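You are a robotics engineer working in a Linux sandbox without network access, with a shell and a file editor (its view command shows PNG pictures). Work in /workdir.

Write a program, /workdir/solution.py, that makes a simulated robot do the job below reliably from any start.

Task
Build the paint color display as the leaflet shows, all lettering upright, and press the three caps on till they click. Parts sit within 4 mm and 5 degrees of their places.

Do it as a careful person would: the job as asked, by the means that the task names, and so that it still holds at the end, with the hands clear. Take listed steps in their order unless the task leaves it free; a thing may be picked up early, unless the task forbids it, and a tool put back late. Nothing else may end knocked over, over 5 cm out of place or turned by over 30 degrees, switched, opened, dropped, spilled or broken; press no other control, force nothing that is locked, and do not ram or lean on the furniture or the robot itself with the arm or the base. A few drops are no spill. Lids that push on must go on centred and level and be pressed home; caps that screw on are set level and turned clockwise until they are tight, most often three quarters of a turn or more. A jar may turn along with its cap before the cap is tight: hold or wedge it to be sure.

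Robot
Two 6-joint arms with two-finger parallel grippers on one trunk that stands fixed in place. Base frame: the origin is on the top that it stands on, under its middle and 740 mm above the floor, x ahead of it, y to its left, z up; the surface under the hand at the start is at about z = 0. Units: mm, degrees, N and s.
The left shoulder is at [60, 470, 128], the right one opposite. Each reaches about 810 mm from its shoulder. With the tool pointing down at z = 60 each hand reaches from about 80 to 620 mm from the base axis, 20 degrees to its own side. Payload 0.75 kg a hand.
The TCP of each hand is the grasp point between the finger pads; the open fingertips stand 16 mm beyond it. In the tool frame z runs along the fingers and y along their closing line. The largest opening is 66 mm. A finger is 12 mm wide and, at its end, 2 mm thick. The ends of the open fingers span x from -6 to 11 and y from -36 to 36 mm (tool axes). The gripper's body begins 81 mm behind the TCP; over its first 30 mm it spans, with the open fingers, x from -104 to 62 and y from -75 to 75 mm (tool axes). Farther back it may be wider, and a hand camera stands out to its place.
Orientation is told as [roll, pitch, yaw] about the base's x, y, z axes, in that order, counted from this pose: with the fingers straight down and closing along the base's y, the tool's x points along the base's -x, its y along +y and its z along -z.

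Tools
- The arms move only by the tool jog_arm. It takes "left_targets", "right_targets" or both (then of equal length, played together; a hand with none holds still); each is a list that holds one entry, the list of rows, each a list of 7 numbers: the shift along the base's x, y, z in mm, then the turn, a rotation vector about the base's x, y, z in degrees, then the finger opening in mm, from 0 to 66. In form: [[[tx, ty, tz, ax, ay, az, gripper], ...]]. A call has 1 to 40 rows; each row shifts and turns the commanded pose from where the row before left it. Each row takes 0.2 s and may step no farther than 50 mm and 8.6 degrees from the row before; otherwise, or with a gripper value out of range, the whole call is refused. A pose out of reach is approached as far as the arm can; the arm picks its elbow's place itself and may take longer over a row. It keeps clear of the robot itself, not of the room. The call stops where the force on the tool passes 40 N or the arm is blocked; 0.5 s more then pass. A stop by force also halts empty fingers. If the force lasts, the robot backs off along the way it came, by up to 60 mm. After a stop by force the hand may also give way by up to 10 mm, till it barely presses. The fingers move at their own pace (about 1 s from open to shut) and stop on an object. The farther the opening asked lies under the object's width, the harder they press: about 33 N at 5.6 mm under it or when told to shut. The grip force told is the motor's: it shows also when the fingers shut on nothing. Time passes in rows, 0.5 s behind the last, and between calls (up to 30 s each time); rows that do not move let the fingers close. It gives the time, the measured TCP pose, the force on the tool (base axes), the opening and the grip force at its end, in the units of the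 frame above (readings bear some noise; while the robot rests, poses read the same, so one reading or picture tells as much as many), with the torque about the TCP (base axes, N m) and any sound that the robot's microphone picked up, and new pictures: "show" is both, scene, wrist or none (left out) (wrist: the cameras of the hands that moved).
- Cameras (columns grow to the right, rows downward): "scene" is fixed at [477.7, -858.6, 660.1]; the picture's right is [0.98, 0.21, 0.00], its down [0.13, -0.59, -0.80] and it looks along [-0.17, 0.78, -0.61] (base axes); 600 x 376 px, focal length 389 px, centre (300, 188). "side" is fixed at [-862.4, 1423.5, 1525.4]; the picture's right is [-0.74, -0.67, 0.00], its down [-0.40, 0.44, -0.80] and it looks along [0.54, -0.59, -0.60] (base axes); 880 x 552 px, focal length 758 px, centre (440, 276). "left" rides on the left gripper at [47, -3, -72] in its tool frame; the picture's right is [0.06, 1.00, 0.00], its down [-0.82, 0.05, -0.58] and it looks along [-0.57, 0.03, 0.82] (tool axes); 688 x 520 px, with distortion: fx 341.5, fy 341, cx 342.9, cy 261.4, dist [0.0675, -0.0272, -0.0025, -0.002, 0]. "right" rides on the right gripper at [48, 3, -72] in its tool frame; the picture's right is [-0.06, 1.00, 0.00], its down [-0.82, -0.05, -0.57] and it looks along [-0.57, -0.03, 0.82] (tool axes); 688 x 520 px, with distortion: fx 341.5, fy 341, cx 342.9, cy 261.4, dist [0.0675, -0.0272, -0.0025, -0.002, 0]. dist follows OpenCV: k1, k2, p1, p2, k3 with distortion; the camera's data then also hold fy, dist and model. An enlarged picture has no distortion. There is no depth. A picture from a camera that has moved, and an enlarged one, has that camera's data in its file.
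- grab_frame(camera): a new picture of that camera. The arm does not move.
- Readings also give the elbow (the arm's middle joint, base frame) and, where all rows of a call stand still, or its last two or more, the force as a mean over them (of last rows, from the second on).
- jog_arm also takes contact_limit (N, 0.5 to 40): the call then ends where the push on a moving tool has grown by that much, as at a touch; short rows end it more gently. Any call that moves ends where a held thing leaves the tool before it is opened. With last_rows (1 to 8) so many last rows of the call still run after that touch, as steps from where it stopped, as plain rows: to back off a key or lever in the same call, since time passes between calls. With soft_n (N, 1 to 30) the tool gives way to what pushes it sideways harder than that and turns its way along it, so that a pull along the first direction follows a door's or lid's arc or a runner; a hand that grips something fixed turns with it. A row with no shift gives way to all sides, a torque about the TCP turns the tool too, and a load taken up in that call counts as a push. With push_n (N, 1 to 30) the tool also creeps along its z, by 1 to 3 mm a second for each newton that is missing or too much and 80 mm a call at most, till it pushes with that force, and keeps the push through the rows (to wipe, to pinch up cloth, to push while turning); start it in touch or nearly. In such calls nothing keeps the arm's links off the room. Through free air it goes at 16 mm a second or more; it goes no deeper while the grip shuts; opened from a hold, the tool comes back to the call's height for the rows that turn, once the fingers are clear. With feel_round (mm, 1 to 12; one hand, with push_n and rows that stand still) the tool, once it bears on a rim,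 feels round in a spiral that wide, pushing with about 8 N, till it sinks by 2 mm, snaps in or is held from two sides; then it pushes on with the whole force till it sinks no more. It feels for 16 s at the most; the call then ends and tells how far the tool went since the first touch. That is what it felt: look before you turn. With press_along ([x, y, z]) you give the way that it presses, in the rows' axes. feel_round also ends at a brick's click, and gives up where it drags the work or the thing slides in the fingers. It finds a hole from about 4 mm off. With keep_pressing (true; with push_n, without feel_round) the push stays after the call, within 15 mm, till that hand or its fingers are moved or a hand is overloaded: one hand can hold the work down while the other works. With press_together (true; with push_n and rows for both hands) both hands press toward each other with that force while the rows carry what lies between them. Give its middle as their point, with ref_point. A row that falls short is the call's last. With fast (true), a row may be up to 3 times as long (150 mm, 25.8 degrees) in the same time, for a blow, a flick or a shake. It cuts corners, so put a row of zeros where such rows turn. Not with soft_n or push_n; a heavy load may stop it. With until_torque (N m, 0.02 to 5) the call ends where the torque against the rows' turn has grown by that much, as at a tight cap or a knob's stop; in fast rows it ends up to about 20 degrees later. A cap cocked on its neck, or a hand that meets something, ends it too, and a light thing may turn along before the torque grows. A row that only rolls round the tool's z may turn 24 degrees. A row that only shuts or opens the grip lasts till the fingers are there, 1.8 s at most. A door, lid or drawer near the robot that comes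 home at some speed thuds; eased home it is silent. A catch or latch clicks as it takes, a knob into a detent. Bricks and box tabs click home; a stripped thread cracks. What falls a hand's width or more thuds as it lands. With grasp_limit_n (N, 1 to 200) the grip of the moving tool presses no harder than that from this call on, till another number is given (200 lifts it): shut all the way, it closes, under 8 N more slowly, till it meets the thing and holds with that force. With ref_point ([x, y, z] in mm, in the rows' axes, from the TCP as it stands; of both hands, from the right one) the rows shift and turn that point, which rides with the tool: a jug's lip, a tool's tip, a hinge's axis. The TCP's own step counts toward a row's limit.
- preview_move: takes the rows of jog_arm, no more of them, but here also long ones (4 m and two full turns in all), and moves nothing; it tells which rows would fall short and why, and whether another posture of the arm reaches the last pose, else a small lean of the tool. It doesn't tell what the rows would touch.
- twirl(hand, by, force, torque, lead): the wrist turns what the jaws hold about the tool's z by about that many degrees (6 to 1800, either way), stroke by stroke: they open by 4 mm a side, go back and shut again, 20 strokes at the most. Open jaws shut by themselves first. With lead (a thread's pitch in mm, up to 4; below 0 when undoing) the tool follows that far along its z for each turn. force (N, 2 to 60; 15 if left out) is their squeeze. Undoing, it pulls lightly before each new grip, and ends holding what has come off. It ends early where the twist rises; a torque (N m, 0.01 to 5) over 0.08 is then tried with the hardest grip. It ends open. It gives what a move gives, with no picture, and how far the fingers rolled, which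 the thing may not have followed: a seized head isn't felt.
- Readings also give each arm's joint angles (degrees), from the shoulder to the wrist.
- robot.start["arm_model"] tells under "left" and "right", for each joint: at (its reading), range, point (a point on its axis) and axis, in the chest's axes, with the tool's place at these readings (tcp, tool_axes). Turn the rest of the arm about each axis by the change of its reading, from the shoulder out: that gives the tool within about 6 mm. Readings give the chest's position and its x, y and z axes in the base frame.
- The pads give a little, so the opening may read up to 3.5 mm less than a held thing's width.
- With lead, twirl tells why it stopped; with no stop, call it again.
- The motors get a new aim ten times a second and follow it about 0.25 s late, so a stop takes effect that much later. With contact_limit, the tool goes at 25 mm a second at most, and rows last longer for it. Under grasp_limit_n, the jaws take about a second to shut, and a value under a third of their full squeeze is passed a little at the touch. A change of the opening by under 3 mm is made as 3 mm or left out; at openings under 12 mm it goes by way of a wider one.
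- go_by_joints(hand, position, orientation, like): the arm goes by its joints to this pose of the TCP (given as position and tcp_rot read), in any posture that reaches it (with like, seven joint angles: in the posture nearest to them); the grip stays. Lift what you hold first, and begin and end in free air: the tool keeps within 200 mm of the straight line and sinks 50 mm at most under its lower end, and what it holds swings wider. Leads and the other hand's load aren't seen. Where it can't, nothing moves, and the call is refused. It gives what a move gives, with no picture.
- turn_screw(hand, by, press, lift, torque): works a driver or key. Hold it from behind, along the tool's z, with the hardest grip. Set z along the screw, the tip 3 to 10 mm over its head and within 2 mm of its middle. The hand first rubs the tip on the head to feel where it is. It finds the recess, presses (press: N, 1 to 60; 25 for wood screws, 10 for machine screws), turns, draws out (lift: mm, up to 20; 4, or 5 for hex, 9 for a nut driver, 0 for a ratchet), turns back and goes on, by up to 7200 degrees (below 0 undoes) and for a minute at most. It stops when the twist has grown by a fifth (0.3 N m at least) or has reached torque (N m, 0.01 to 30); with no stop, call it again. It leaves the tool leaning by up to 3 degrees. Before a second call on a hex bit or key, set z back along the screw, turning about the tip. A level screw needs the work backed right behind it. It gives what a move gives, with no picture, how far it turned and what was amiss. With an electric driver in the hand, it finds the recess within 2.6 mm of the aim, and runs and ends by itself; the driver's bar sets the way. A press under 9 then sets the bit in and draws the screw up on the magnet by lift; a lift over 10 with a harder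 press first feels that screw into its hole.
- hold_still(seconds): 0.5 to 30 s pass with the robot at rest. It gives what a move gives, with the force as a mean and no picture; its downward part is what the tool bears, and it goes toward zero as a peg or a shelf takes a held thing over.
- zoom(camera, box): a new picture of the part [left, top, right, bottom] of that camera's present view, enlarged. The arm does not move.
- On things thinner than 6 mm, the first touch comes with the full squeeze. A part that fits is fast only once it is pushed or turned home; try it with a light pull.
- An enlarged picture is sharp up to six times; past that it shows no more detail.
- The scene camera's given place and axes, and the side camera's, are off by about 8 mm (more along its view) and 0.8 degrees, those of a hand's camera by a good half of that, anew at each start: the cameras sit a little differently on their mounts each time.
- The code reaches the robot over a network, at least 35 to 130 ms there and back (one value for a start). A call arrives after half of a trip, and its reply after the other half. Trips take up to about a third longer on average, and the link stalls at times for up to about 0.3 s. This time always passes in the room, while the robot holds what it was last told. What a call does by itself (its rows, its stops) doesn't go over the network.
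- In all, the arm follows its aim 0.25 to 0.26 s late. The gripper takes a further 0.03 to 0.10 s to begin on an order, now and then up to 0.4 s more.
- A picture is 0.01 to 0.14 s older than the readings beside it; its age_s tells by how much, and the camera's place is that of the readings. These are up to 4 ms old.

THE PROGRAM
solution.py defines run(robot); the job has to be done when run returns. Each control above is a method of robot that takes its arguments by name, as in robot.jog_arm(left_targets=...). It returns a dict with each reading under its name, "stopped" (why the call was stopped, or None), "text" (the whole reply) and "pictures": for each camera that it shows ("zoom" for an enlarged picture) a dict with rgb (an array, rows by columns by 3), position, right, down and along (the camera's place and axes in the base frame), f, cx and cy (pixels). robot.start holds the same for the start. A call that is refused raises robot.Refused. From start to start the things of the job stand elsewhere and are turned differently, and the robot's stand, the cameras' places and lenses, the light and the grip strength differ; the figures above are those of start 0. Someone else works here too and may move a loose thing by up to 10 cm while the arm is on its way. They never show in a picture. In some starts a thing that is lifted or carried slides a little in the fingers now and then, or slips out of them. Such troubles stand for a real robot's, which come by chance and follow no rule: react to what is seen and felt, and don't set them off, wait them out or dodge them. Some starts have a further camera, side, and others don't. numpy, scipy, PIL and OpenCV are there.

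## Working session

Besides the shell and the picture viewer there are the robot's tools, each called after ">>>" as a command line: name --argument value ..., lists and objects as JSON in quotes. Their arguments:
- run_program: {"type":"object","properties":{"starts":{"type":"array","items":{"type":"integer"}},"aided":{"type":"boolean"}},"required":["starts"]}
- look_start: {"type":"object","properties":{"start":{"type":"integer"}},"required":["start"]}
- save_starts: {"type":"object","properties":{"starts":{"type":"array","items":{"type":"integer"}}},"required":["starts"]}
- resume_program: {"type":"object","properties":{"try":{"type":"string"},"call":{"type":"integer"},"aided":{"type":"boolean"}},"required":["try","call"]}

Start 0 reads:
time_s: 0.0
left_position: [365.8, 203.7, 222.2]
left_tcp_rot: [0.6, 0.6, -0.1]
left_force: [0.1, 0.1, 0.1]
left_wrist_torque: [0.0, -0.01, 0.01]
left_gripper_width: 66.0
left_grasp_force: 0.1
left_joint angles: [41.1, 9.5, 0.0, 79.0, 0.0, 92.3, 41.0]
left_elbow: [142.0, 399.0, 414.0]
right_position: [347.4, -67.9, 221.2]
right_tcp_rot: [-0.7, 0.4, 0.0]
right_force: [-0.4, 0.1, -0.4]
right_wrist_torque: [0.01, 0.01, -0.02]
right_gripper_width: 66.0
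right_grasp_force: 0.1
right_joint angles: [54.4, 30.6, 0.0, 46.8, 0.0, 103.3, 54.4]
right_elbow: [178.9, -304.0, 356.0]
chest position: [-0.1, 0.1, 128.1]
chest axes: [[1.0, -0.0002, 0.0], [0.0002, 1.0, 0.0], [0.0, 0.0, 1.0]]
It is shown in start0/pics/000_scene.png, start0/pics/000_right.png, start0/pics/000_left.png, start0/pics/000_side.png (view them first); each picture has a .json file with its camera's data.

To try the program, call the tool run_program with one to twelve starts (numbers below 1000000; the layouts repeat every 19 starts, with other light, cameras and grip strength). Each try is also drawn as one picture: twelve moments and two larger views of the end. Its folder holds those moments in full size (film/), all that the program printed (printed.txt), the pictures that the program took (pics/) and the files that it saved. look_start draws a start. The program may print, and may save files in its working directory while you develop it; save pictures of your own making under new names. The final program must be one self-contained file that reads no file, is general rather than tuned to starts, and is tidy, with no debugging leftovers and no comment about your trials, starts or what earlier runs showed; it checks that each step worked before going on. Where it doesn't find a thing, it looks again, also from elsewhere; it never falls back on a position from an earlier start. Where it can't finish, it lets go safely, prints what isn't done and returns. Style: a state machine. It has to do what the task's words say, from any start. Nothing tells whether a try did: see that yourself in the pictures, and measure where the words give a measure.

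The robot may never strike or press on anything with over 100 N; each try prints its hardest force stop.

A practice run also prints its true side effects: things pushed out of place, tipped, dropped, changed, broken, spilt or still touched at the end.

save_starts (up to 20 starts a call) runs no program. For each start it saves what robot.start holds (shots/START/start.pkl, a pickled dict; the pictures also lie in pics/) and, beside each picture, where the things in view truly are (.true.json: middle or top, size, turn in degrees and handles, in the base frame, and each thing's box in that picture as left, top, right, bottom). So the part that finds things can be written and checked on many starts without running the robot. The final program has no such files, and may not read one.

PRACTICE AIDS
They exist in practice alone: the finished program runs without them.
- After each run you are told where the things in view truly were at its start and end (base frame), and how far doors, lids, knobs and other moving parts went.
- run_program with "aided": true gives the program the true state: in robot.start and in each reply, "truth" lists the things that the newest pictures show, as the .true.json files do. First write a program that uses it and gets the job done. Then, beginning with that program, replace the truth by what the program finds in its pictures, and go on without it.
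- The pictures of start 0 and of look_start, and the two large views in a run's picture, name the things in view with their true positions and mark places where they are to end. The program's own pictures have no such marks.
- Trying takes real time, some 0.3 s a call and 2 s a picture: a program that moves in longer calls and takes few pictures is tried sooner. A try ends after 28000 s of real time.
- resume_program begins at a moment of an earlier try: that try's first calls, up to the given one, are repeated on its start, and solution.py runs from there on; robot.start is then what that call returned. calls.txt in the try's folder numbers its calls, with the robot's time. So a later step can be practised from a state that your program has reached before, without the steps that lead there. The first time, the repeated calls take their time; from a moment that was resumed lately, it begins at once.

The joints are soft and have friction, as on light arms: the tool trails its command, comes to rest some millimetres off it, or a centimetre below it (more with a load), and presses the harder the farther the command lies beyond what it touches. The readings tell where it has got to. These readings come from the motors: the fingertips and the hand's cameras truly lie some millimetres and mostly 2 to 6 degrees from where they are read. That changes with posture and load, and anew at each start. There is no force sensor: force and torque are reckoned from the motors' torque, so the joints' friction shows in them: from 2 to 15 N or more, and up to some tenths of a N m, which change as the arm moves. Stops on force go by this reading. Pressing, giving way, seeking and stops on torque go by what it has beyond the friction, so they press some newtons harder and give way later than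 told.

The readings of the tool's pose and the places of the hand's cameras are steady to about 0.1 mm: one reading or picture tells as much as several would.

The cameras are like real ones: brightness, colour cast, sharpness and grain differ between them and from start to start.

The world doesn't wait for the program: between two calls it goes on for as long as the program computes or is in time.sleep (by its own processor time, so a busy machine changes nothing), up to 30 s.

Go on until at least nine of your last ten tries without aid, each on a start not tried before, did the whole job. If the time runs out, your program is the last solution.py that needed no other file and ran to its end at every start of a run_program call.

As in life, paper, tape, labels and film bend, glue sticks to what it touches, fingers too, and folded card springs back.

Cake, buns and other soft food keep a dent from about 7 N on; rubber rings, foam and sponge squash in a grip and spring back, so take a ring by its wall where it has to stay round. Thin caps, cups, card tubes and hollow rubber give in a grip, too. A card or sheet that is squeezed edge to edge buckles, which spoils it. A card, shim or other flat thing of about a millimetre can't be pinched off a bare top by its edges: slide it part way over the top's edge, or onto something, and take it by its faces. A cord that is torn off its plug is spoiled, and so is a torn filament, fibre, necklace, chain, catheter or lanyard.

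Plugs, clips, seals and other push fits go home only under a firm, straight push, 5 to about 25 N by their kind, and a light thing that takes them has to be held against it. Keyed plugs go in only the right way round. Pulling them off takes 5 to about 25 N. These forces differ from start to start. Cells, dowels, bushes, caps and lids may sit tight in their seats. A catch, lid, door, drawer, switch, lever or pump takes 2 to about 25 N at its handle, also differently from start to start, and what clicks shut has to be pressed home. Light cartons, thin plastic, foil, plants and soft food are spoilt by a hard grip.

```bash
cd /workdir; ls -laR . | head -50; for f in start0/pics/*.json; do echo $f; cat $f; echo; done
```

```text
.:
total 16
drwxr-xr-x  4 agent agent 4096 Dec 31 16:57 .
drwxr-xr-x 22 root  root  4096 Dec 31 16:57 ..
drwxr-xr-x  2 agent agent 4096 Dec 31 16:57 pics
drwxr-xr-x  3 agent agent 4096 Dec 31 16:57 start0

./pics:
total 8
drwxr-xr-x 2 agent agent 4096 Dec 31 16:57 .
drwxr-xr-x 4 agent agent 4096 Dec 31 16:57 ..

./start0:
total 12
drwxr-xr-x 3 agent agent 4096 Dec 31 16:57 .
drwxr-xr-x 4 agent agent 4096 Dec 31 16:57 ..
drwxr-xr-x 2 agent agent 4096 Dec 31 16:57 pics

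./start0/pics:
total 1900
drwxr-xr-x 2 agent agent   4096 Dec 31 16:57 .
drwxr-xr-x 3 agent agent   4096 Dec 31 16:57 ..
-rw-r--r-- 1 agent agent    271 Jan  1  1970 000_left.json
-rw-r--r-- 1 agent agent 437089 Jan  1  1970 000_left.png
-rw-r--r-- 1 agent agent    274 Jan  1  1970 000_right.json
-rw-r--r-- 1 agent agent 454192 Jan  1  1970 000_right.png
-rw-r--r-- 1 agent agent    193 Jan  1  1970 000_scene.json
-rw-r--r-- 1 agent agent 318836 Jan  1  1970 000_scene.png
-rw-r--r-- 1 agent agent    197 Jan  1  1970 000_side.json
-rw-r--r-- 1 agent agent 705427 Jan  1  1970 000_side.png
start0/pics/000_left.json
{"position": [319.8, 200.7, 293.9], "right": [-0.0585, 0.9982, 0.0098], "down": [0.822, 0.0426, 0.5678], "along": [0.5664, 0.0413, -0.823], "f": 341.5, "cx": 342.9, "cy": 261.4, "fy": 341.0, "dist": [0.0675, -0.0272, -0.0025, -0.002, 0], "model": "radial", "age_s": 0.03}
start0/pics/000_right.json
{"position": [301.0, -65.2, 292.7], "right": [0.0594, 0.9982, -0.0123], "down": [0.8203, -0.0418, 0.5703], "along": [0.5688, -0.044, -0.8213], "f": 341.5, "cx": 342.9, "cy": 261.4, "fy": 341.0, "dist": [0.0675, -0.0272, -0.0025, -0.002, 0], "model": "radial", "age_s": 0.05}
start0/pics/000_scene.json
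{"position": [477.7, -858.6, 660.1], "right": [0.9782, 0.2078, 0.0], "down": [0.126, -0.5933, -0.795], "along": [-0.1652, 0.7777, -0.6065], "f": 389.3, "cx": 300.0, "cy": 188.0, "age_s": 0.092}
start0/pics/000_side.json
{"position": [-862.4, 1423.5, 1525.4], "right": [-0.7403, -0.6723, 0.0], "down": [-0.4007, 0.4412, -0.803], "along": [0.5398, -0.5944, -0.596], "f": 758.3, "cx": 440.0, "cy": 276.0, "age_s": 0.078}
```

View /workdir/start0/pics/000_scene.png

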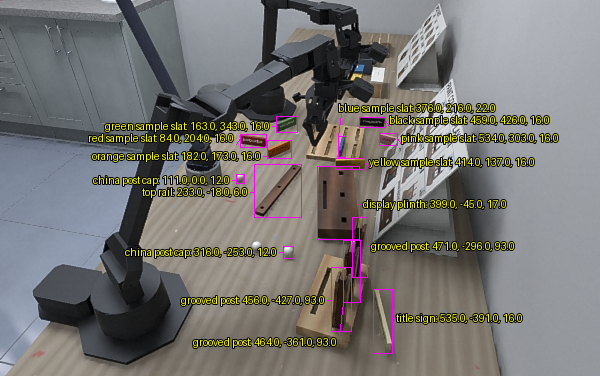

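View /workdir/start0/pics/000_right.png

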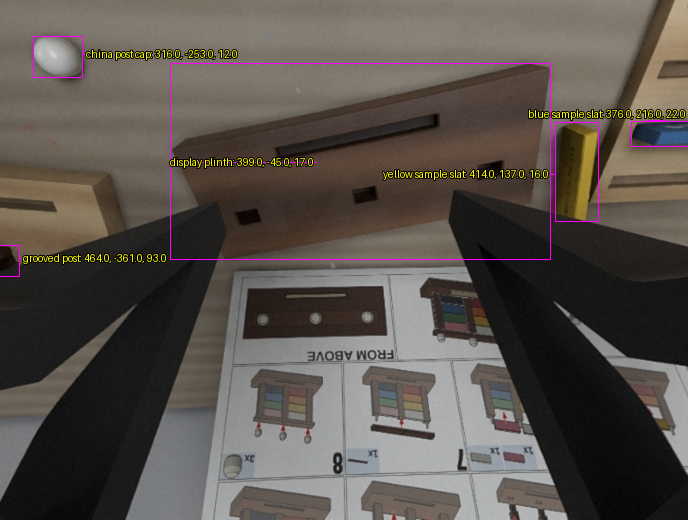

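View /workdir/start0/pics/000_left.png

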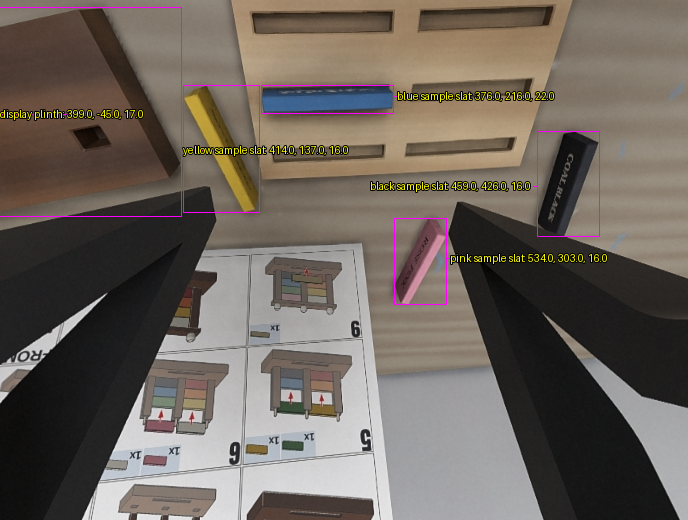

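View /workdir/start0/pics/000_side.png

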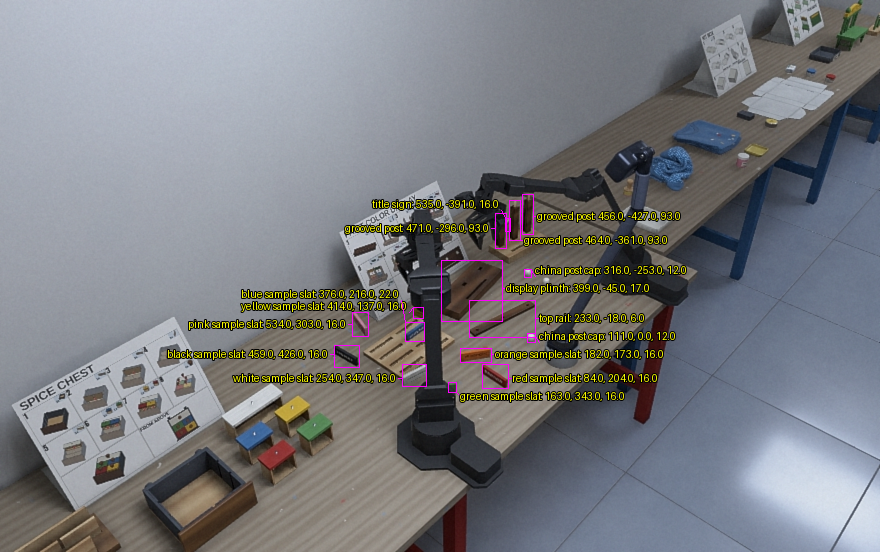

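>>> save_starts --starts '[0,1,2,3,4,5,6,7,8,9,10,11,12,13,14,15,16,17,18]'

```text
shots/0: start.pkl, pics/000_scene.true.json, pics/000_right.true.json, pics/000_left.true.json, pics/000_side.true.json
shots/1: start.pkl, pics/000_scene.true.json, pics/000_right.true.json, pics/000_left.true.json, pics/000_side.true.json
shots/2: start.pkl, pics/000_scene.true.json, pics/000_right.true.json, pics/000_left.true.json, pics/000_side.true.json
shots/3: start.pkl, pics/000_scene.true.json, pics/000_right.true.json, pics/000_left.true.json, pics/000_side.true.json
shots/4: start.pkl, pics/000_scene.true.json, pics/000_right.true.json, pics/000_left.true.json, pics/000_side.true.json
shots/5: start.pkl, pics/000_scene.true.json, pics/000_right.true.json, pics/000_left.true.json, pics/000_side.true.json
shots/6: start.pkl, pics/000_scene.true.json, pics/000_right.true.json, pics/000_left.true.json, pics/000_side.true.json
shots/7: start.pkl, pics/000_scene.true.json, pics/000_right.true.json, pics/000_left.true.json, pics/000_side.true.json
shots/8: start.pkl, pics/000_scene.true.json, pics/000_right.true.json, pics/000_left.true.json, pics/000_side.true.json
shots/9: start.pkl, pics/000_scene.true.json, pics/000_right.true.json, pics/000_left.true.json, pics/000_side.true.json
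shots/10: start.pkl, pics/000_scene.true.json, pics/000_right.true.json, pics/000_left.true.json, pics/000_side.true.json
shots/11: start.pkl, pics/000_scene.true.json, pics/000_right.true.json, pics/000_left.true.json, pics/000_side.true.json
shots/12: start.pkl, pics/000_scene.true.json, pics/000_right.true.json, pics/000_left.true.json, pics/000_side.true.json
shots/13: start.pkl, pics/000_scene.true.json, pics/000_right.true.json, pics/000_left.true.json, pics/000_side.true.json
shots/14: start.pkl, pics/000_scene.true.json, pics/000_right.true.json, pics/000_left.true.json, pics/000_side.true.json
shots/15: start.pkl, pics/000_scene.true.json, pics/000_right.true.json, pics/000_left.true.json, pics/000_side.true.json
shots/16: start.pkl, pics/000_scene.true.json, pics/000_right.true.json, pics/000_left.true.json, pics/000_side.true.json
shots/17: start.pkl, pics/000_scene.true.json, pics/000_right.true.json, pics/000_left.true.json, pics/000_side.true.json
shots/18: start.pkl, pics/000_scene.true.json, pics/000_right.true.json, pics/000_left.true.json, pics/000_side.true.json
```

```bash
cd /workdir; ls -R shots | head -40; nproc; free -g; python3 -c "import cv2, scipy, numpy; print(cv2.__version__, scipy.__version__, numpy.__version__)"; pip list 2>/dev/null
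```

```text
shots:
0
1
10
11
12
13
14
15
16
17
18
2
3
4
5
6
7
8
9

shots/0:
pics
start.pkl

shots/0/pics:
000_left.json
000_left.png
000_left.true.json
000_right.json
000_right.png
000_right.true.json
000_scene.json
000_scene.png
000_scene.true.json
000_side.json
000_side.png
000_side.true.json

shots/1:
2
               total        used        free      shared  buff/cache   available
Mem:               3           0           3           0           0           3
Swap:              0           0           0
4.12.0 1.16.1 2.3.5
```

```bash
cd /workdir; cat shots/0/pics/000_scene.true.json; echo; cat shots/0/pics/000_right.true.json; echo; python3 -c "
import pickle
d=pickle.load(open('shots/0/start.pkl','rb'))
for k,v in d.items():
    if k=='pictures':
        for c,p in v.items(): print(c,{a:(b if a!='rgb' else b.shape) for a,b in p.items()})
    else: print(k,repr(v))
"
```

```text
{"time_s": 0.0, "things": [{"name": "display plinth", "centre": [399.0, -45.0, 17.0], "size": [270.0, 100.0, 34.0], "yaw": -80.0, "tilt": 0, "foot_top_z": [0.0, 34.0], "box": [317, 166, 359, 239]}, {"name": "title sign", "centre": [535.0, -391.0, 16.0], "size": [120.0, 8.0, 32.0], "yaw": 105.0, "tilt": 0, "foot_top_z": [0.0, 32.0], "box": [373, 289, 392, 353]}, {"name": "top rail", "centre": [233.0, -18.0, 6.0], "size": [240.0, 28.0, 12.0], "yaw": 78.0, "tilt": 0, "foot_top_z": [0.0, 12.0], "box": [254, 164, 301, 217]}, {"name": "grooved post", "centre": [471.0, -296.0, 93.0], "size": [24.0, 22.0, 176.0], "yaw": -97.0, "tilt": 0, "foot_top_z": [5.0, 181.0], "box": [352, 217, 367, 277]}, {"name": "grooved post", "centre": [464.0, -361.0, 93.0], "size": [24.0, 22.0, 176.0], "yaw": -97.0, "tilt": 0, "foot_top_z": [5.0, 181.0], "box": [343, 240, 360, 302]}, {"name": "grooved post", "centre":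 [456.0, -427.0, 93.0], "size": [24.0, 22.0, 176.0], "yaw": -97.0, "tilt": 0, "foot_top_z": [5.0, 181.0], "box": [331, 267, 351, 331]}, {"name": "red sample slat", "centre": [84.0, 204.0, 16.0], "size": [88.0, 10.0, 32.0], "yaw": -2.0, "tilt": 0, "foot_top_z": [0.0, 32.0], "box": [240, 134, 266, 147]}, {"name": "orange sample slat", "centre": [182.0, 173.0, 16.0], "size": [88.0, 10.0, 32.0], "yaw": -126.0, "tilt": 0, "foot_top_z": [0.0, 32.0], "box": [267, 140, 291, 158]}, {"name": "yellow sample slat", "centre": [414.0, 137.0, 16.0], "size": [88.0, 10.0, 32.0], "yaw": -165.0, "tilt": 0, "foot_top_z": [0.0, 32.0], "box": [335, 158, 365, 169]}, {"name": "white sample slat", "centre": [254.0, 347.0, 16.0], "size": [88.0, 10.0, 32.0], "yaw": 79.0, "tilt": 0, "foot_top_z": [0.0, 32.0]}, {"name": "black sample slat", "centre": [459.0, 426.0, 16.0], "size": [88.0, 10.0, 32.0], "yaw": -176.0, "tilt": 0, "foot_top_z": [0.0, 32.0], "box": [359, 117, 385, 127]}, {"name": "blue sample slat", "centre": [376.0, 216.0, 22.0], "size": [88.0, 10.0, 32.0], "yaw": -90.0, "tilt": 0, "foot_top_z": [6.0, 38.0], "box": [338, 136, 345, 157]}, {"name": "green sample slat", "centre": [163.0, 343.0, 16.0], "size": [88.0, 10.0, 32.0], "yaw": 54.0, "tilt": 0, "foot_top_z": [0.0, 32.0], "box": [276, 116, 297, 132]}, {"name": "pink sample slat", "centre": [534.0, 303.0, 16.0], "size": [88.0, 10.0, 32.0], "yaw": -18.0, "tilt": 0, "foot_top_z": [0.0, 32.0], "box": [379, 133, 397, 145]}, {"name": "china post cap", "centre": [111.0, 0.0, 12.0], "size": [23.0, 23.0, 23.0], "yaw": 74.0, "tilt": 0, "foot_top_z": [0.0, 23.0], "box": [236, 174, 244, 183]}, {"name": "china post cap", "centre": [316.0, -253.0, 12.0], "size": [23.0, 23.0, 23.0], "yaw": -147.0, "tilt": 0, "foot_top_z": [0.0, 23.0], "box": [283, 246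, 293, 258]}]}
{"time_s": 0.0, "things": [{"name": "display plinth", "centre": [399.0, -45.0, 17.0], "size": [270.0, 100.0, 34.0], "yaw": -80.0, "tilt": 0, "foot_top_z": [0.0, 34.0], "box": [170, 63, 550, 259]}, {"name": "title sign", "centre": [535.0, -391.0, 16.0], "size": [120.0, 8.0, 32.0], "yaw": 105.0, "tilt": 0, "foot_top_z": [0.0, 32.0]}, {"name": "top rail", "centre": [233.0, -18.0, 6.0], "size": [240.0, 28.0, 12.0], "yaw": 78.0, "tilt": 0, "foot_top_z": [0.0, 12.0]}, {"name": "grooved post", "centre": [471.0, -296.0, 93.0], "size": [24.0, 22.0, 176.0], "yaw": -97.0, "tilt": 0, "foot_top_z": [5.0, 181.0]}, {"name": "grooved post", "centre": [464.0, -361.0, 93.0], "size": [24.0, 22.0, 176.0], "yaw": -97.0, "tilt": 0, "foot_top_z": [5.0, 181.0], "box": [-14, 245, 19, 276]}, {"name": "grooved post", "centre": [456.0, -427.0, 93.0], "size": [24.0, 22.0, 176.0], "yaw": -97.0, "tilt": 0, "foot_top_z": [5.0, 181.0]}, {"name": "red sample slat", "centre": [84.0, 204.0, 16.0], "size": [88.0, 10.0, 32.0], "yaw": -2.0, "tilt": 0, "foot_top_z": [0.0, 32.0]}, {"name": "orange sample slat", "centre": [182.0, 173.0, 16.0], "size": [88.0, 10.0, 32.0], "yaw": -126.0, "tilt": 0, "foot_top_z": [0.0, 32.0]}, {"name": "yellow sample slat", "centre": [414.0, 137.0, 16.0], "size": [88.0, 10.0, 32.0], "yaw": -165.0, "tilt": 0, "foot_top_z": [0.0, 32.0], "box": [555, 122, 598, 221]}, {"name": "white sample slat", "centre": [254.0, 347.0, 16.0], "size": [88.0, 10.0, 32.0], "yaw": 79.0, "tilt": 0, "foot_top_z": [0.0, 32.0]}, {"name": "black sample slat", "centre": [459.0, 426.0, 16.0], "size": [88.0, 10.0, 32.0], "yaw": -176.0, "tilt": 0, "foot_top_z": [0.0, 32.0]}, {"name": "blue sample slat", "centre": [376.0, 216.0, 22.0], "size": [88.0, 10.0, 32.0], "yaw": -90.0, "tilt": 0, "foot_top_z":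 [6.0, 38.0], "box": [631, 121, 697, 146]}, {"name": "green sample slat", "centre": [163.0, 343.0, 16.0], "size": [88.0, 10.0, 32.0], "yaw": 54.0, "tilt": 0, "foot_top_z": [0.0, 32.0]}, {"name": "pink sample slat", "centre": [534.0, 303.0, 16.0], "size": [88.0, 10.0, 32.0], "yaw": -18.0, "tilt": 0, "foot_top_z": [0.0, 32.0]}, {"name": "china post cap", "centre": [111.0, 0.0, 12.0], "size": [23.0, 23.0, 23.0], "yaw": 74.0, "tilt": 0, "foot_top_z": [0.0, 23.0]}, {"name": "china post cap", "centre": [316.0, -253.0, 12.0], "size": [23.0, 23.0, 23.0], "yaw": -147.0, "tilt": 0, "foot_top_z": [0.0, 23.0], "box": [33, 36, 82, 77]}]}
stopped None
text 'time_s: 0.0\nleft_position: [365.8, 203.7, 222.2]\nleft_tcp_rot: [0.6, 0.6, -0.1]\nleft_force: [0.1, 0.1, 0.1]\nleft_wrist_torque: [0.0, -0.01, 0.01]\nleft_gripper_width: 66.0\nleft_grasp_force: 0.1\nleft_joint angles: [41.1, 9.5, 0.0, 79.0, 0.0, 92.3, 41.0]\nleft_elbow: [142.0, 399.0, 414.0]\nright_position: [347.4, -67.9, 221.2]\nright_tcp_rot: [-0.7, 0.4, 0.0]\nright_force: [-0.4, 0.1, -0.4]\nright_wrist_torque: [0.01, 0.01, -0.02]\nright_gripper_width: 66.0\nright_grasp_force: 0.1\nright_joint angles: [54.4, 30.6, 0.0, 46.8, 0.0, 103.3, 54.4]\nright_elbow: [178.9, -304.0, 356.0]\nchest position: [-0.1, 0.1, 128.1]\nchest axes: [[1.0, -0.0002, 0.0], [0.0002, 1.0, 0.0], [0.0, 0.0, 1.0]]'
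time_s 0.0
left_position [365.8, 203.7, 222.2]
left_tcp_rot [0.6, 0.6, -0.1]
left_force [0.1, 0.1, 0.1]
left_wrist_torque [0.0, -0.01, 0.01]
left_gripper_width 66.0
left_grasp_force 0.1
left_joint angles [41.1, 9.5, 0.0, 79.0, 0.0, 92.3, 41.0]
left_elbow [142.0, 399.0, 414.0]
right_position [347.4, -67.9, 221.2]
right_tcp_rot [-0.7, 0.4, 0.0]
right_force [-0.4, 0.1, -0.4]
right_wrist_torque [0.01, 0.01, -0.02]
right_gripper_width 66.0
right_grasp_force 0.1
right_joint angles [54.4, 30.6, 0.0, 46.8, 0.0, 103.3, 54.4]
right_elbow [178.9, -304.0, 356.0]
chest position [-0.1, 0.1, 128.1]
chest axes [[1.0, -0.0002, 0.0], [0.0002, 1.0, 0.0], [0.0, 0.0, 1.0]]
scene {'position': array([ 477.7, -858.6,  660.1]), 'right': array([0.9782, 0.2078, 0.    ]), 'down': array([ 0.126 , -0.5933, -0.795 ]), 'along': array([-0.1652,  0.7777, -0.6065]), 'f': 389.3, 'cx': 300.0, 'cy': 188.0, 'age_s': 0.092, 'rgb': (376, 600, 3)}
right {'position': array([301. , -65.2, 292.7]), 'right': array([ 0.0594,  0.9982, -0.0123]), 'down': array([ 0.8203, -0.0418,  0.5703]), 'along': array([ 0.5688, -0.044 , -0.8213]), 'f': 341.5, 'cx': 342.9, 'cy': 261.4, 'fy': 341.0, 'dist': array([ 0.0675, -0.0272, -0.0025, -0.002 ,  0.    ]), 'model': 'radial', 'age_s': 0.05, 'rgb': (520, 688, 3)}
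left {'position': array([319.8, 200.7, 293.9]), 'right': array([-0.0585,  0.9982,  0.0098]), 'down': array([0.822 , 0.0426, 0.5678]), 'along': array([ 0.5664,  0.0413, -0.823 ]), 'f': 341.5, 'cx': 342.9, 'cy': 261.4, 'fy': 341.0, 'dist': array([ 0.0675, -0.0272, -0.0025, -0.002 ,  0.    ]), 'model': 'radial', 'age_s': 0.03, 'rgb': (520, 688, 3)}
side {'position': array([-862.4, 1423.5, 1525.4]), 'right': array([-0.7403, -0.6723,  0.    ]), 'down': array([-0.4007,  0.4412, -0.803 ]), 'along': array([ 0.5398, -0.5944, -0.596 ]), 'f': 758.3, 'cx': 440.0, 'cy': 276.0, 'age_s': 0.078, 'rgb': (552, 880, 3)}
arm_model {'left': {'at': [41.06, 9.52, 0.0, 78.99, 0.0, 92.33, 40.96], 'range': [[-175.0, 175.0], [-104.0, 70.0], [0.0, 0.0], [2.0, 178.0], [-175.0, 175.0], [-105.0, 126.0], [-175.0, 175.0]], 'point': [[60.0, 470.0, -48.0], [60.0, 470.0, 0.0], [60.0, 470.0, 0.0], [141.7, 398.8, 286.0], [292.5, 267.5, 291.2], [367.8, 201.8, 293.8], [366.7, 202.8, 189.1]], 'axis': [[0.0, 0.0, -1.0], [0.6569, 0.754, 0.0], [0.0, 0.0, 0.0], [0.6569, 0.754, 0.0], [-0.7538, 0.6566, -0.026], [0.6569, 0.754, 0.0], [0.011, -0.0097, 0.9999]], 'slides': [False, False, False, False, False, False, False], 'tcp': [365.7, 203.8, 94.1], 'tool_axes': [[-0.9999, 0.0009, 0.0103], [0.001, 1.0, 0.0097], [-0.0102, 0.0097, -0.9999]]}, 'right': {'at': [54.45, 30.63, 0.0, 46.84, -0.01, 103.33, 54.35], 'range': [[-175.0, 175.0], [-104.0, 70.0], [0.0, 0.0], [2.0, 178.0], [-175.0, 175.0], [-105.0, 126.0], [-175.0, 175.0]], 'point': [[60.0, -470.0, -48.0], [60.0, -470.0, 0.0], [60.0, -470.0, 0.0], [178.7, -303.9, 227.8], [292.2, -145.1, 271.2], [349.0, -65.7, 292.9], [348.1, -66.9, 188.2]], 'axis': [[0.0, 0.0, 1.0], [-0.8136, 0.5814, 0.0], [0.0, 0.0, 0.0], [-0.8136, 0.5814, 0.0], [0.5676, 0.7942, 0.2169], [-0.8136, 0.5815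, -0.0001], [-0.008, -0.0114, -0.9999]], 'slides': [False, False, False, False, False, False, False], 'tcp': [347.4, -68.0, 93.2], 'tool_axes': [[-1.0, -0.0008, 0.0072], [-0.0009, 0.9999, -0.0114], [-0.0072, -0.0114, -0.9999]]}}
```

>>> look_start --start 1

```text
time_s: 0.0
left_position: [344.9, 237.1, 223.0]
left_tcp_rot: [0.3, 0.5, 0.0]
left_force: [0.6, 0.3, -0.5]
left_wrist_torque: [0.03, -0.02, 0.05]
left_gripper_width: 65.9
left_grasp_force: 0.1
left_joint angles: [39.2, 2.0, 0.0, 88.6, 0.0, 90.0, 39.2]
left_elbow: [114.1, 426.2, 425.9]
right_position: [336.8, -110.4, 222.1]
right_tcp_rot: [-0.6, 0.4, 0.0]
right_force: [-0.3, -0.8, 0.4]
right_wrist_torque: [-0.04, 0.03, -0.02]
right_gripper_width: 65.9
right_grasp_force: 0.0
right_joint angles: [52.4, 19.9, 0.0, 64.0, 0.0, 96.8, 52.3]
right_elbow: [155.9, -345.2, 390.1]
chest position: [0.0, 0.0, 128.2]
chest axes: [[1.0, 0.0, 0.0], [0.0, 1.0, 0.0], [0.0, 0.0, 1.0]]
pictures: runs/002_start1/pics/000_scene.png, runs/002_start1/pics/000_right.png, runs/002_start1/pics/000_left.png, runs/002_start1/pics/000_side.png
```

```bash
cd /workdir; cat > /tmp/truth.py <<'E'
import json,glob,sys
for s in range(19):
    seen={}
    for f in sorted(glob.glob(f'/workdir/shots/{s}/pics/*.true.json')):
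        for t in json.load(open(f))['things']:
            seen[(t['name'],tuple(t['centre']))]=t
    print('start',s,[f.split('_')[-1][:-10] for f in sorted(glob.glob(f'/workdir/shots/{s}/pics/*.true.json'))])
    for k,t in sorted(seen.items()):
        print('   %-22s'%t['name'],t['centre'],t['size'],'yaw',t['yaw'],'tilt',t['tilt'],{a:b for a,b in t.items() if a not in('name','centre','size','yaw','tilt','box','foot_top_z')} or '')
E
python3 /tmp/truth.py | head -200
```

```text
start 0 ['left', 'right', 'scene', 'side']
   black sample slat      [459.0, 426.0, 16.0] [88.0, 10.0, 32.0] yaw -176.0 tilt 0 
   blue sample slat       [376.0, 216.0, 22.0] [88.0, 10.0, 32.0] yaw -90.0 tilt 0 
   china post cap         [111.0, 0.0, 12.0] [23.0, 23.0, 23.0] yaw 74.0 tilt 0 
   china post cap         [316.0, -253.0, 12.0] [23.0, 23.0, 23.0] yaw -147.0 tilt 0 
   display plinth         [399.0, -45.0, 17.0] [270.0, 100.0, 34.0] yaw -80.0 tilt 0 
   green sample slat      [163.0, 343.0, 16.0] [88.0, 10.0, 32.0] yaw 54.0 tilt 0 
   grooved post           [456.0, -427.0, 93.0] [24.0, 22.0, 176.0] yaw -97.0 tilt 0 
   grooved post           [464.0, -361.0, 93.0] [24.0, 22.0, 176.0] yaw -97.0 tilt 0 
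   grooved post           [471.0, -296.0, 93.0] [24.0, 22.0, 176.0] yaw -97.0 tilt 0 
   orange sample slat     [182.0, 173.0, 16.0] [88.0, 10.0, 32.0] yaw -126.0 tilt 0 
   pink sample slat       [534.0, 303.0, 16.0] [88.0, 10.0, 32.0] yaw -18.0 tilt 0 
   red sample slat        [84.0, 204.0, 16.0] [88.0, 10.0, 32.0] yaw -2.0 tilt 0 
   title sign             [535.0, -391.0, 16.0] [120.0, 8.0, 32.0] yaw 105.0 tilt 0 
   top rail               [233.0, -18.0, 6.0] [240.0, 28.0, 12.0] yaw 78.0 tilt 0 
   white sample slat      [254.0, 347.0, 16.0] [88.0, 10.0, 32.0] yaw 79.0 tilt 0 
   yellow sample slat     [414.0, 137.0, 16.0] [88.0, 10.0, 32.0] yaw -165.0 tilt 0 
start 1 ['left', 'right', 'scene', 'side']
   black sample slat      [268.0, 426.0, 16.0] [88.0, 10.0, 32.0] yaw 162.0 tilt 0 
   blue sample slat       [172.0, 80.0, 16.0] [88.0, 10.0, 32.0] yaw -48.0 tilt 0 
   china post cap         [173.0, -37.0, 12.0] [23.0, 23.0, 23.0] yaw 165.0 tilt 0 
   china post cap         [478.0, -92.0, 12.0] [23.0, 23.0, 23.0] yaw -43.0 tilt 0 
   display plinth         [379.0, -47.0, 17.0] [270.0, 100.0, 34.0] yaw -90.0 tilt 0 
   green sample slat      [334.0, 324.0, 22.0] [88.0, 10.0, 32.0] yaw -90.0 tilt 0 
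   grooved post           [371.0, -272.0, 93.0] [24.0, 22.0, 176.0] yaw -82.0 tilt 0 
   grooved post           [380.0, -337.0, 93.0] [24.0, 22.0, 176.0] yaw -82.0 tilt 0 
   grooved post           [389.0, -403.0, 93.0] [24.0, 22.0, 176.0] yaw -82.0 tilt 0 
   orange sample slat     [276.0, 114.0, 16.0] [88.0, 10.0, 32.0] yaw -177.0 tilt 0 
   pink sample slat       [117.0, 253.0, 16.0] [88.0, 10.0, 32.0] yaw 83.0 tilt 0 
   red sample slat        [575.0, 229.0, 16.0] [88.0, 10.0, 32.0] yaw 69.0 tilt 0 
   title sign             [182.0, -195.0, 16.0] [120.0, 8.0, 32.0] yaw -35.0 tilt 0 
   top rail               [240.0, -30.0, 6.0] [240.0, 28.0, 12.0] yaw -90.0 tilt 0 
   white sample slat      [503.0, 272.0, 16.0] [88.0, 10.0, 32.0] yaw 115.0 tilt 0 
   yellow sample slat     [541.0, 411.0, 16.0] [88.0, 10.0, 32.0] yaw 136.0 tilt 0 
start 2 ['left', 'right', 'scene', 'side']
   black sample slat      [487.0, 481.0, 16.0] [88.0, 10.0, 32.0] yaw 1.0 tilt 0 
   blue sample slat       [491.0, 168.0, 16.0] [88.0, 10.0, 32.0] yaw 99.0 tilt 0 
   china post cap         [187.0, -130.0, 12.0] [23.0, 23.0, 23.0] yaw -57.0 tilt 0 
   china post cap         [403.0, -160.0, 12.0] [23.0, 23.0, 23.0] yaw 132.0 tilt 0 
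   display plinth         [356.0, 14.0, 17.0] [270.0, 100.0, 34.0] yaw -101.0 tilt 0 
   green sample slat      [334.0, 374.0, 22.0] [88.0, 10.0, 32.0] yaw -90.0 tilt 0 
   grooved post           [426.0, -391.0, 93.0] [24.0, 22.0, 176.0] yaw -98.0 tilt 0 
   grooved post           [435.0, -325.0, 93.0] [24.0, 22.0, 176.0] yaw -98.0 tilt 0 
   grooved post           [444.0, -260.0, 93.0] [24.0, 22.0, 176.0] yaw -98.0 tilt 0 
   orange sample slat     [188.0, 201.0, 16.0] [88.0, 10.0, 32.0] yaw 103.0 tilt 0 
   pink sample slat       [165.0, 31.0, 16.0] [88.0, 10.0, 32.0] yaw -105.0 tilt 0 
   red sample slat        [334.0, 266.0, 22.0] [88.0, 10.0, 32.0] yaw -90.0 tilt 0 
   title sign             [209.0, -229.0, 16.0] [120.0, 8.0, 32.0] yaw 143.0 tilt 0 
   top rail               [242.0, 30.0, 6.0] [240.0, 28.0, 12.0] yaw -90.0 tilt 0 
   white sample slat      [115.0, 284.0, 16.0] [88.0, 10.0, 32.0] yaw 12.0 tilt 0 
   yellow sample slat     [559.0, 295.0, 16.0] [88.0, 10.0, 32.0] yaw 24.0 tilt 0 
start 3 ['left', 'right', 'scene', 'side']
   black sample slat      [520.0, 400.0, 16.0] [88.0, 10.0, 32.0] yaw 167.0 tilt 0 
   blue sample slat       [139.0, -1.0, 16.0] [88.0, 10.0, 32.0] yaw 140.0 tilt 0 
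   china post cap         [257.0, -190.0, 12.0] [23.0, 23.0, 23.0] yaw 131.0 tilt 0 
   china post cap         [287.0, -359.0, 12.0] [23.0, 23.0, 23.0] yaw 10.0 tilt 0 
   display plinth         [364.0, -18.0, 17.0] [270.0, 100.0, 34.0] yaw -89.0 tilt 0 
   green sample slat      [634.0, 269.0, 16.0] [88.0, 10.0, 32.0] yaw 7.0 tilt 0 
   grooved post           [443.0, -218.0, 93.0] [24.0, 22.0, 176.0] yaw -84.0 tilt 0 
   grooved post           [451.0, -284.0, 93.0] [24.0, 22.0, 176.0] yaw -84.0 tilt 0 
   grooved post           [458.0, -349.0, 93.0] [24.0, 22.0, 176.0] yaw -84.0 tilt 0 
   orange sample slat     [123.0, 176.0, 16.0] [88.0, 10.0, 32.0] yaw -37.0 tilt 0 
   pink sample slat       [424.0, 149.0, 16.0] [88.0, 10.0, 32.0] yaw 173.0 tilt 0 
   red sample slat        [234.0, 395.0, 16.0] [88.0, 10.0, 32.0] yaw -106.0 tilt 0 
   title sign             [525.0, -322.0, 16.0] [120.0, 8.0, 32.0] yaw 101.0 tilt 0 
   top rail               [243.0, 65.0, 6.0] [240.0, 28.0, 12.0] yaw 93.0 tilt 0 
   white sample slat      [172.0, 247.0, 16.0] [88.0, 10.0, 32.0] yaw 10.0 tilt 0 
   yellow sample slat     [458.0, 211.0, 16.0] [88.0, 10.0, 32.0] yaw -130.0 tilt 0 
start 4 ['left', 'right', 'scene', 'side']
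   black sample slat      [467.0, 95.0, 16.0] [88.0, 10.0, 32.0] yaw -50.0 tilt 0 
   blue sample slat       [195.0, 260.0, 16.0] [88.0, 10.0, 32.0] yaw -95.0 tilt 0 
   china post cap         [207.0, -63.0, 12.0] [23.0, 23.0, 23.0] yaw 117.0 tilt 0 
   china post cap         [543.0, -406.0, 12.0] [23.0, 23.0, 23.0] yaw -114.0 tilt 0 
   display plinth         [355.0, -30.0, 17.0] [270.0, 100.0, 34.0] yaw -90.0 tilt 0 
   green sample slat      [80.0, 294.0, 16.0] [88.0, 10.0, 32.0] yaw -125.0 tilt 0 
   grooved post           [302.0, -229.0, 93.0] [24.0, 22.0, 176.0] yaw -70.0 tilt 0 
   grooved post           [325.0, -291.0, 93.0] [24.0, 22.0, 176.0] yaw -70.0 tilt 0 
   grooved post           [347.0, -353.0, 93.0] [24.0, 22.0, 176.0] yaw -70.0 tilt 0 
   orange sample slat     [325.0, 443.0, 16.0] [88.0, 10.0, 32.0] yaw -177.0 tilt 0 
   pink sample slat       [176.0, 149.0, 16.0] [88.0, 10.0, 32.0] yaw -90.0 tilt 0 
   red sample slat        [533.0, 313.0, 16.0] [88.0, 10.0, 32.0] yaw -14.0 tilt 0 
   title sign             [344.0, -451.0, 16.0] [120.0, 8.0, 32.0] yaw 81.0 tilt 0 
   top rail               [466.0, -84.0, 6.0] [240.0, 28.0, 12.0] yaw 91.0 tilt 0 
   white sample slat      [233.0, 65.0, 16.0] [88.0, 10.0, 32.0] yaw 11.0 tilt 0 
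   yellow sample slat     [483.0, 199.0, 16.0] [88.0, 10.0, 32.0] yaw -66.0 tilt 0 
start 5 ['left', 'right', 'scene', 'side']
   black sample slat      [456.0, 21.0, 16.0] [88.0, 10.0, 32.0] yaw 164.0 tilt 0 
   blue sample slat       [141.0, 45.0, 16.0] [88.0, 10.0, 32.0] yaw 140.0 tilt 0 
   china post cap         [249.0, -325.0, 12.0] [23.0, 23.0, 23.0] yaw 94.0 tilt 0 
   china post cap         [443.0, -564.0, 12.0] [23.0, 23.0, 23.0] yaw -169.0 tilt 0 
   display plinth         [398.0, -163.0, 17.0] [270.0, 100.0, 34.0] yaw -88.0 tilt 0 
   green sample slat      [235.0, 52.0, 16.0] [88.0, 10.0, 32.0] yaw -103.0 tilt 0 
   grooved post           [471.0, -488.0, 93.0] [24.0, 22.0, 176.0] yaw -96.0 tilt 0 
   grooved post           [478.0, -423.0, 93.0] [24.0, 22.0, 176.0] yaw -96.0 tilt 0 
   grooved post           [485.0, -357.0, 93.0] [24.0, 22.0, 176.0] yaw -96.0 tilt 0 
   orange sample slat     [486.0, 145.0, 16.0] [88.0, 10.0, 32.0] yaw -131.0 tilt 0 
   pink sample slat       [141.0, 130.0, 16.0] [88.0, 10.0, 32.0] yaw 134.0 tilt 0 
   red sample slat        [326.0, 336.0, 16.0] [88.0, 10.0, 32.0] yaw -106.0 tilt 0 
   title sign             [174.0, -246.0, 12.0] [120.0, 8.0, 32.0] yaw 102.0 tilt 97 
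   top rail               [175.0, -189.0, 6.0] [240.0, 28.0, 12.0] yaw 139.0 tilt 0 
   white sample slat      [292.0, 224.0, 22.0] [88.0, 10.0, 32.0] yaw -90.0 tilt 0 
   yellow sample slat     [205.0, -64.0, 16.0] [88.0, 10.0, 32.0] yaw -16.0 tilt 0 
start 6 ['left', 'right', 'scene', 'side']
   black sample slat      [488.0, 431.0, 16.0] [88.0, 10.0, 32.0] yaw -141.0 tilt 0 
   blue sample slat       [109.0, 173.0, 16.0] [88.0, 10.0, 32.0] yaw -47.0 tilt 0 
   china post cap         [112.0, -189.0, 12.0] [23.0, 23.0, 23.0] yaw 97.0 tilt 0 
   china post cap         [636.0, -331.0, 12.0] [23.0, 23.0, 23.0] yaw 18.0 tilt 0 
   display plinth         [390.0, -74.0, 17.0] [270.0, 100.0, 34.0] yaw -91.0 tilt 0 
   green sample slat      [387.0, 112.0, 16.0] [88.0, 10.0, 32.0] yaw -24.0 tilt 0 
   grooved post           [453.0, -408.0, 93.0] [24.0, 22.0, 176.0] yaw -91.0 tilt 0 
   grooved post           [454.0, -342.0, 93.0] [24.0, 22.0, 176.0] yaw -91.0 tilt 0 
   grooved post           [456.0, -276.0, 93.0] [24.0, 22.0, 176.0] yaw -91.0 tilt 0 
   orange sample slat     [365.0, 428.0, 16.0] [88.0, 10.0, 32.0] yaw 100.0 tilt 0 
   pink sample slat       [204.0, 350.0, 16.0] [88.0, 10.0, 32.0] yaw 80.0 tilt 0 
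   red sample slat        [480.0, 199.0, 16.0] [88.0, 10.0, 32.0] yaw 70.0 tilt 0 
   title sign             [225.0, -69.0, 28.0] [120.0, 8.0, 32.0] yaw 15.0 tilt 0 
   top rail               [198.0, -36.0, 6.0] [240.0, 28.0, 12.0] yaw -66.0 tilt 0 
   white sample slat      [214.0, 131.0, 16.0] [88.0, 10.0, 32.0] yaw -14.0 tilt 0 
   yellow sample slat     [492.0, 314.0, 16.0] [88.0, 10.0, 32.0] yaw -75.0 tilt 0 
start 7 ['left', 'right', 'scene', 'side']
   black sample slat      [400.0, -52.0, 16.0] [88.0, 10.0, 32.0] yaw -92.0 tilt 0 
   blue sample slat       [219.0, 392.0, 16.0] [88.0, 10.0, 32.0] yaw 134.0 tilt 0 
   china post cap         [90.0, -78.0, 12.0] [23.0, 23.0, 23.0] yaw 140.0 tilt 0 
   china post cap         [387.0, -166.0, 12.0] [23.0, 23.0, 23.0] yaw 149.0 tilt 0 
   display plinth         [298.0, -50.0, 17.0] [270.0, 100.0, 34.0] yaw -91.0 tilt 0 
   green sample slat      [416.0, 235.0, 16.0] [88.0, 10.0, 32.0] yaw 89.0 tilt 0 
   grooved post           [413.0, -476.0, 93.0] [24.0, 22.0, 176.0] yaw -97.0 tilt 0 
   grooved post           [421.0, -410.0, 93.0] [24.0, 22.0, 176.0] yaw -97.0 tilt 0 
   grooved post           [429.0, -345.0, 93.0] [24.0, 22.0, 176.0] yaw -97.0 tilt 0 
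   orange sample slat     [490.0, 186.0, 16.0] [88.0, 10.0, 32.0] yaw 173.0 tilt 0 
   pink sample slat       [39.0, 302.0, 16.0] [88.0, 10.0, 32.0] yaw -22.0 tilt 0 
   red sample slat        [117.0, -133.0, 16.0] [88.0, 10.0, 32.0] yaw -10.0 tilt 0 
   title sign             [126.0, -273.0, 16.0] [120.0, 8.0, 32.0] yaw -49.0 tilt 0 
   top rail               [206.0, -53.0, 6.0] [240.0, 28.0, 12.0] yaw -86.0 tilt 0 
   white sample slat      [453.0, 348.0, 16.0] [88.0, 10.0, 32.0] yaw 123.0 tilt 0 
   yellow sample slat     [420.0, 123.0, 16.0] [88.0, 10.0, 32.0] yaw -92.0 tilt 0 
start 8 ['left', 'right', 'scene', 'side']
   black sample slat      [418.0, 424.0, 22.0] [88.0, 10.0, 32.0] yaw -90.0 tilt 0 
   blue sample slat       [208.0, 458.0, 16.0] [88.0, 10.0, 32.0] yaw -85.0 tilt 0 
   china post cap         [305.0, -385.0, 12.0] [23.0, 23.0, 23.0] yaw -56.0 tilt 0 
   china post cap         [310.0, -23.0, 12.0] [23.0, 23.0, 23.0] yaw -171.0 tilt 0 
   display plinth         [432.0, 62.0, 17.0] [270.0, 100.0, 34.0] yaw -81.0 tilt 0 
   green sample slat      [497.0, 418.0, 16.0] [88.0, 10.0, 32.0] yaw -92.0 tilt 0 
   grooved post           [414.0, -193.0, 93.0] [24.0, 22.0, 176.0] yaw -82.0 tilt 0 
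   grooved post           [422.0, -259.0, 93.0] [24.0, 22.0, 176.0] yaw -82.0 tilt 0 
   grooved post           [431.0, -324.0, 93.0] [24.0, 22.0, 176.0] yaw -82.0 tilt 0 
   orange sample slat     [350.0, 519.0, 16.0] [88.0, 10.0, 32.0] yaw 9.0 tilt 0 
   pink sample slat       [292.0, 316.0, 22.0] [88.0, 10.0, 32.0] yaw -90.0 tilt 0 
   red sample slat        [241.0, 16.0, 16.0] [88.0, 10.0, 32.0] yaw 143.0 tilt 0 
   title sign             [458.0, -109.0, 16.0] [120.0, 8.0, 32.0] yaw -7.0 tilt 0 
   top rail               [180.0, 254.0, 6.0] [240.0, 28.0, 12.0] yaw -120.0 tilt 0 
   white sample slat      [292.0, 424.0, 22.0] [88.0, 10.0, 32.0] yaw -90.0 tilt 0 
   yellow sample slat     [472.0, 303.0, 16.0] [88.0, 10.0, 32.0] yaw 68.0 tilt 0 
start 9 ['left', 'right', 'scene', 'side']
   black sample slat      [65.0, 173.0, 16.0] [88.0, 10.0, 32.0] yaw 86.0 tilt 0 
   blue sample slat       [291.0, 416.0, 16.0] [88.0, 10.0, 32.0] yaw 153.0 tilt 0 
   china post cap         [93.0, -339.0, 12.0] [23.0, 23.0, 23.0] yaw 154.0 tilt 0 
   china post cap         [471.0, -440.0, 12.0] [23.0, 23.0, 23.0] yaw 27.0 tilt 0 
   display plinth         [257.0, -11.0, 17.0] [270.0, 100.0, 34.0] yaw -92.0 tilt 0 
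   green sample slat      [386.0, 186.0, 16.0] [88.0, 10.0, 32.0] yaw -135.0 tilt 0 
   grooved post           [332.0, -216.0, 93.0] [24.0, 22.0, 176.0] yaw -70.0 tilt 0 
   grooved post           [355.0, -278.0, 93.0] [24.0, 22.0, 176.0] yaw -70.0 tilt 0 
   grooved post           [377.0, -340.0, 93.0] [24.0, 22.0, 176.0] yaw -70.0 tilt 0 
   orange sample slat     [263.0, 315.0, 22.0] [88.0, 10.0, 32.0] yaw -87.0 tilt 0 
   pink sample slat       [396.0, 342.0, 16.0] [88.0, 10.0, 32.0] yaw -52.0 tilt 0 
   red sample slat        [560.0, 208.0, 16.0] [88.0, 10.0, 32.0] yaw -144.0 tilt 0 
   title sign             [68.0, -245.0, 16.0] [120.0, 8.0, 32.0] yaw 103.0 tilt 0 
   top rail               [137.0, -115.0, 6.0] [240.0, 28.0, 12.0] yaw 91.0 tilt 0 
   white sample slat      [106.0, 63.0, 16.0] [88.0, 10.0, 32.0] yaw -132.0 tilt 0 
   yellow sample slat     [372.0, 9.0, 16.0] [88.0, 10.0, 32.0] yaw -68.0 tilt 0 
start 10 ['left', 'right', 'scene', 'side']
   black sample slat      [368.0, 274.0, 22.0] [88.0, 10.0, 32.0] yaw -90.0 tilt 0 
   blue sample slat       [374.0, 89.0, 16.0] [88.0, 10.0, 32.0] yaw 1.0 tilt 0 
   china post cap         [214.0, -300.0, 12.0] [23.0, 23.0, 23.0] yaw 16.0 tilt 0 
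   china post cap         [421.0, -412.0, 12.0] [23.0, 23.0, 23.0] yaw 56.0 tilt 0 
   display plinth         [380.0, -118.0, 17.0] [270.0, 100.0, 34.0] yaw -95.0 tilt 0 
   green sample slat      [428.0, 147.0, 16.0] [88.0, 10.0, 32.0] yaw 136.0 tilt 0 
   grooved post           [340.0, -444.0, 93.0] [24.0, 22.0, 176.0] yaw -98.0 tilt 0 
   grooved post           [349.0, -379.0, 93.0] [24.0, 22.0, 176.0] yaw -98.0 tilt 0 
   grooved post           [358.0, -313.0, 93.0] [24.0, 22.0, 176.0] yaw -98.0 tilt 0 
   orange sample slat     [560.0, 207.0, 16.0] [88.0, 10.0, 32.0] yaw -156.0 tilt 0 
   pink sample slat       [103.0, 132.0, 16.0] [88.0, 10.0, 32.0] yaw 76.0 tilt 0 
   red sample slat        [244.0, -4.0, 16.0] [88.0, 10.0, 32.0] yaw 79.0 tilt 0 
   title sign             [209.0, -170.0, 16.0] [120.0, 8.0, 32.0] yaw -168.0 tilt 0 
   top rail               [101.0, -118.0, 6.0] [240.0, 28.0, 12.0] yaw -86.0 tilt 0 
   white sample slat      [131.0, 277.0, 16.0] [88.0, 10.0, 32.0] yaw -119.0 tilt 0 
   yellow sample slat     [531.0, 142.0, 16.0] [88.0, 10.0, 32.0] yaw -25.0 tilt 0 
start 11 ['left', 'right', 'scene', 'side']
   black sample slat      [503.0, 503.0, 16.0] [88.0, 10.0, 32.0] yaw -73.0 tilt 0 
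   blue sample slat       [445.0, 165.0, 16.0] [88.0, 10.0, 32.0] yaw 80.0 tilt 0 
   china post cap         [173.0, -97.0, 12.0] [23.0, 23.0, 23.0] yaw -3.0 tilt 0 
   china post cap         [240.0, -226.0, 12.0] [23.0, 23.0, 23.0] yaw 176.0 tilt 0 
   display plinth         [340.0, 33.0, 17.0] [270.0, 100.0, 34.0] yaw -83.0 tilt 0 
   green sample slat      [192.0, 355.0, 16.0] [88.0, 10.0, 32.0] yaw 72.0 tilt 0 
   grooved post           [418.0, -317.0, 93.0] [24.0, 22.0, 176.0] yaw -94.0 tilt 0 
   grooved post           [422.0, -251.0, 93.0] [24.0, 22.0, 176.0] yaw -94.0 tilt 0 
   grooved post           [426.0, -185.0, 93.0] [24.0, 22.0, 176.0] yaw -94.0 tilt 0 
   orange sample slat     [376.0, 424.0, 22.0] [88.0, 10.0, 32.0] yaw -90.0 tilt 0 
   pink sample slat       [569.0, 312.0, 16.0] [88.0, 10.0, 32.0] yaw 125.0 tilt 0 
   red sample slat        [143.0, 139.0, 16.0] [88.0, 10.0, 32.0] yaw -98.0 tilt 0 Exception ignored on flushing sys.stdout:
BrokenPipeError: [Errno 32] Broken pipe
```

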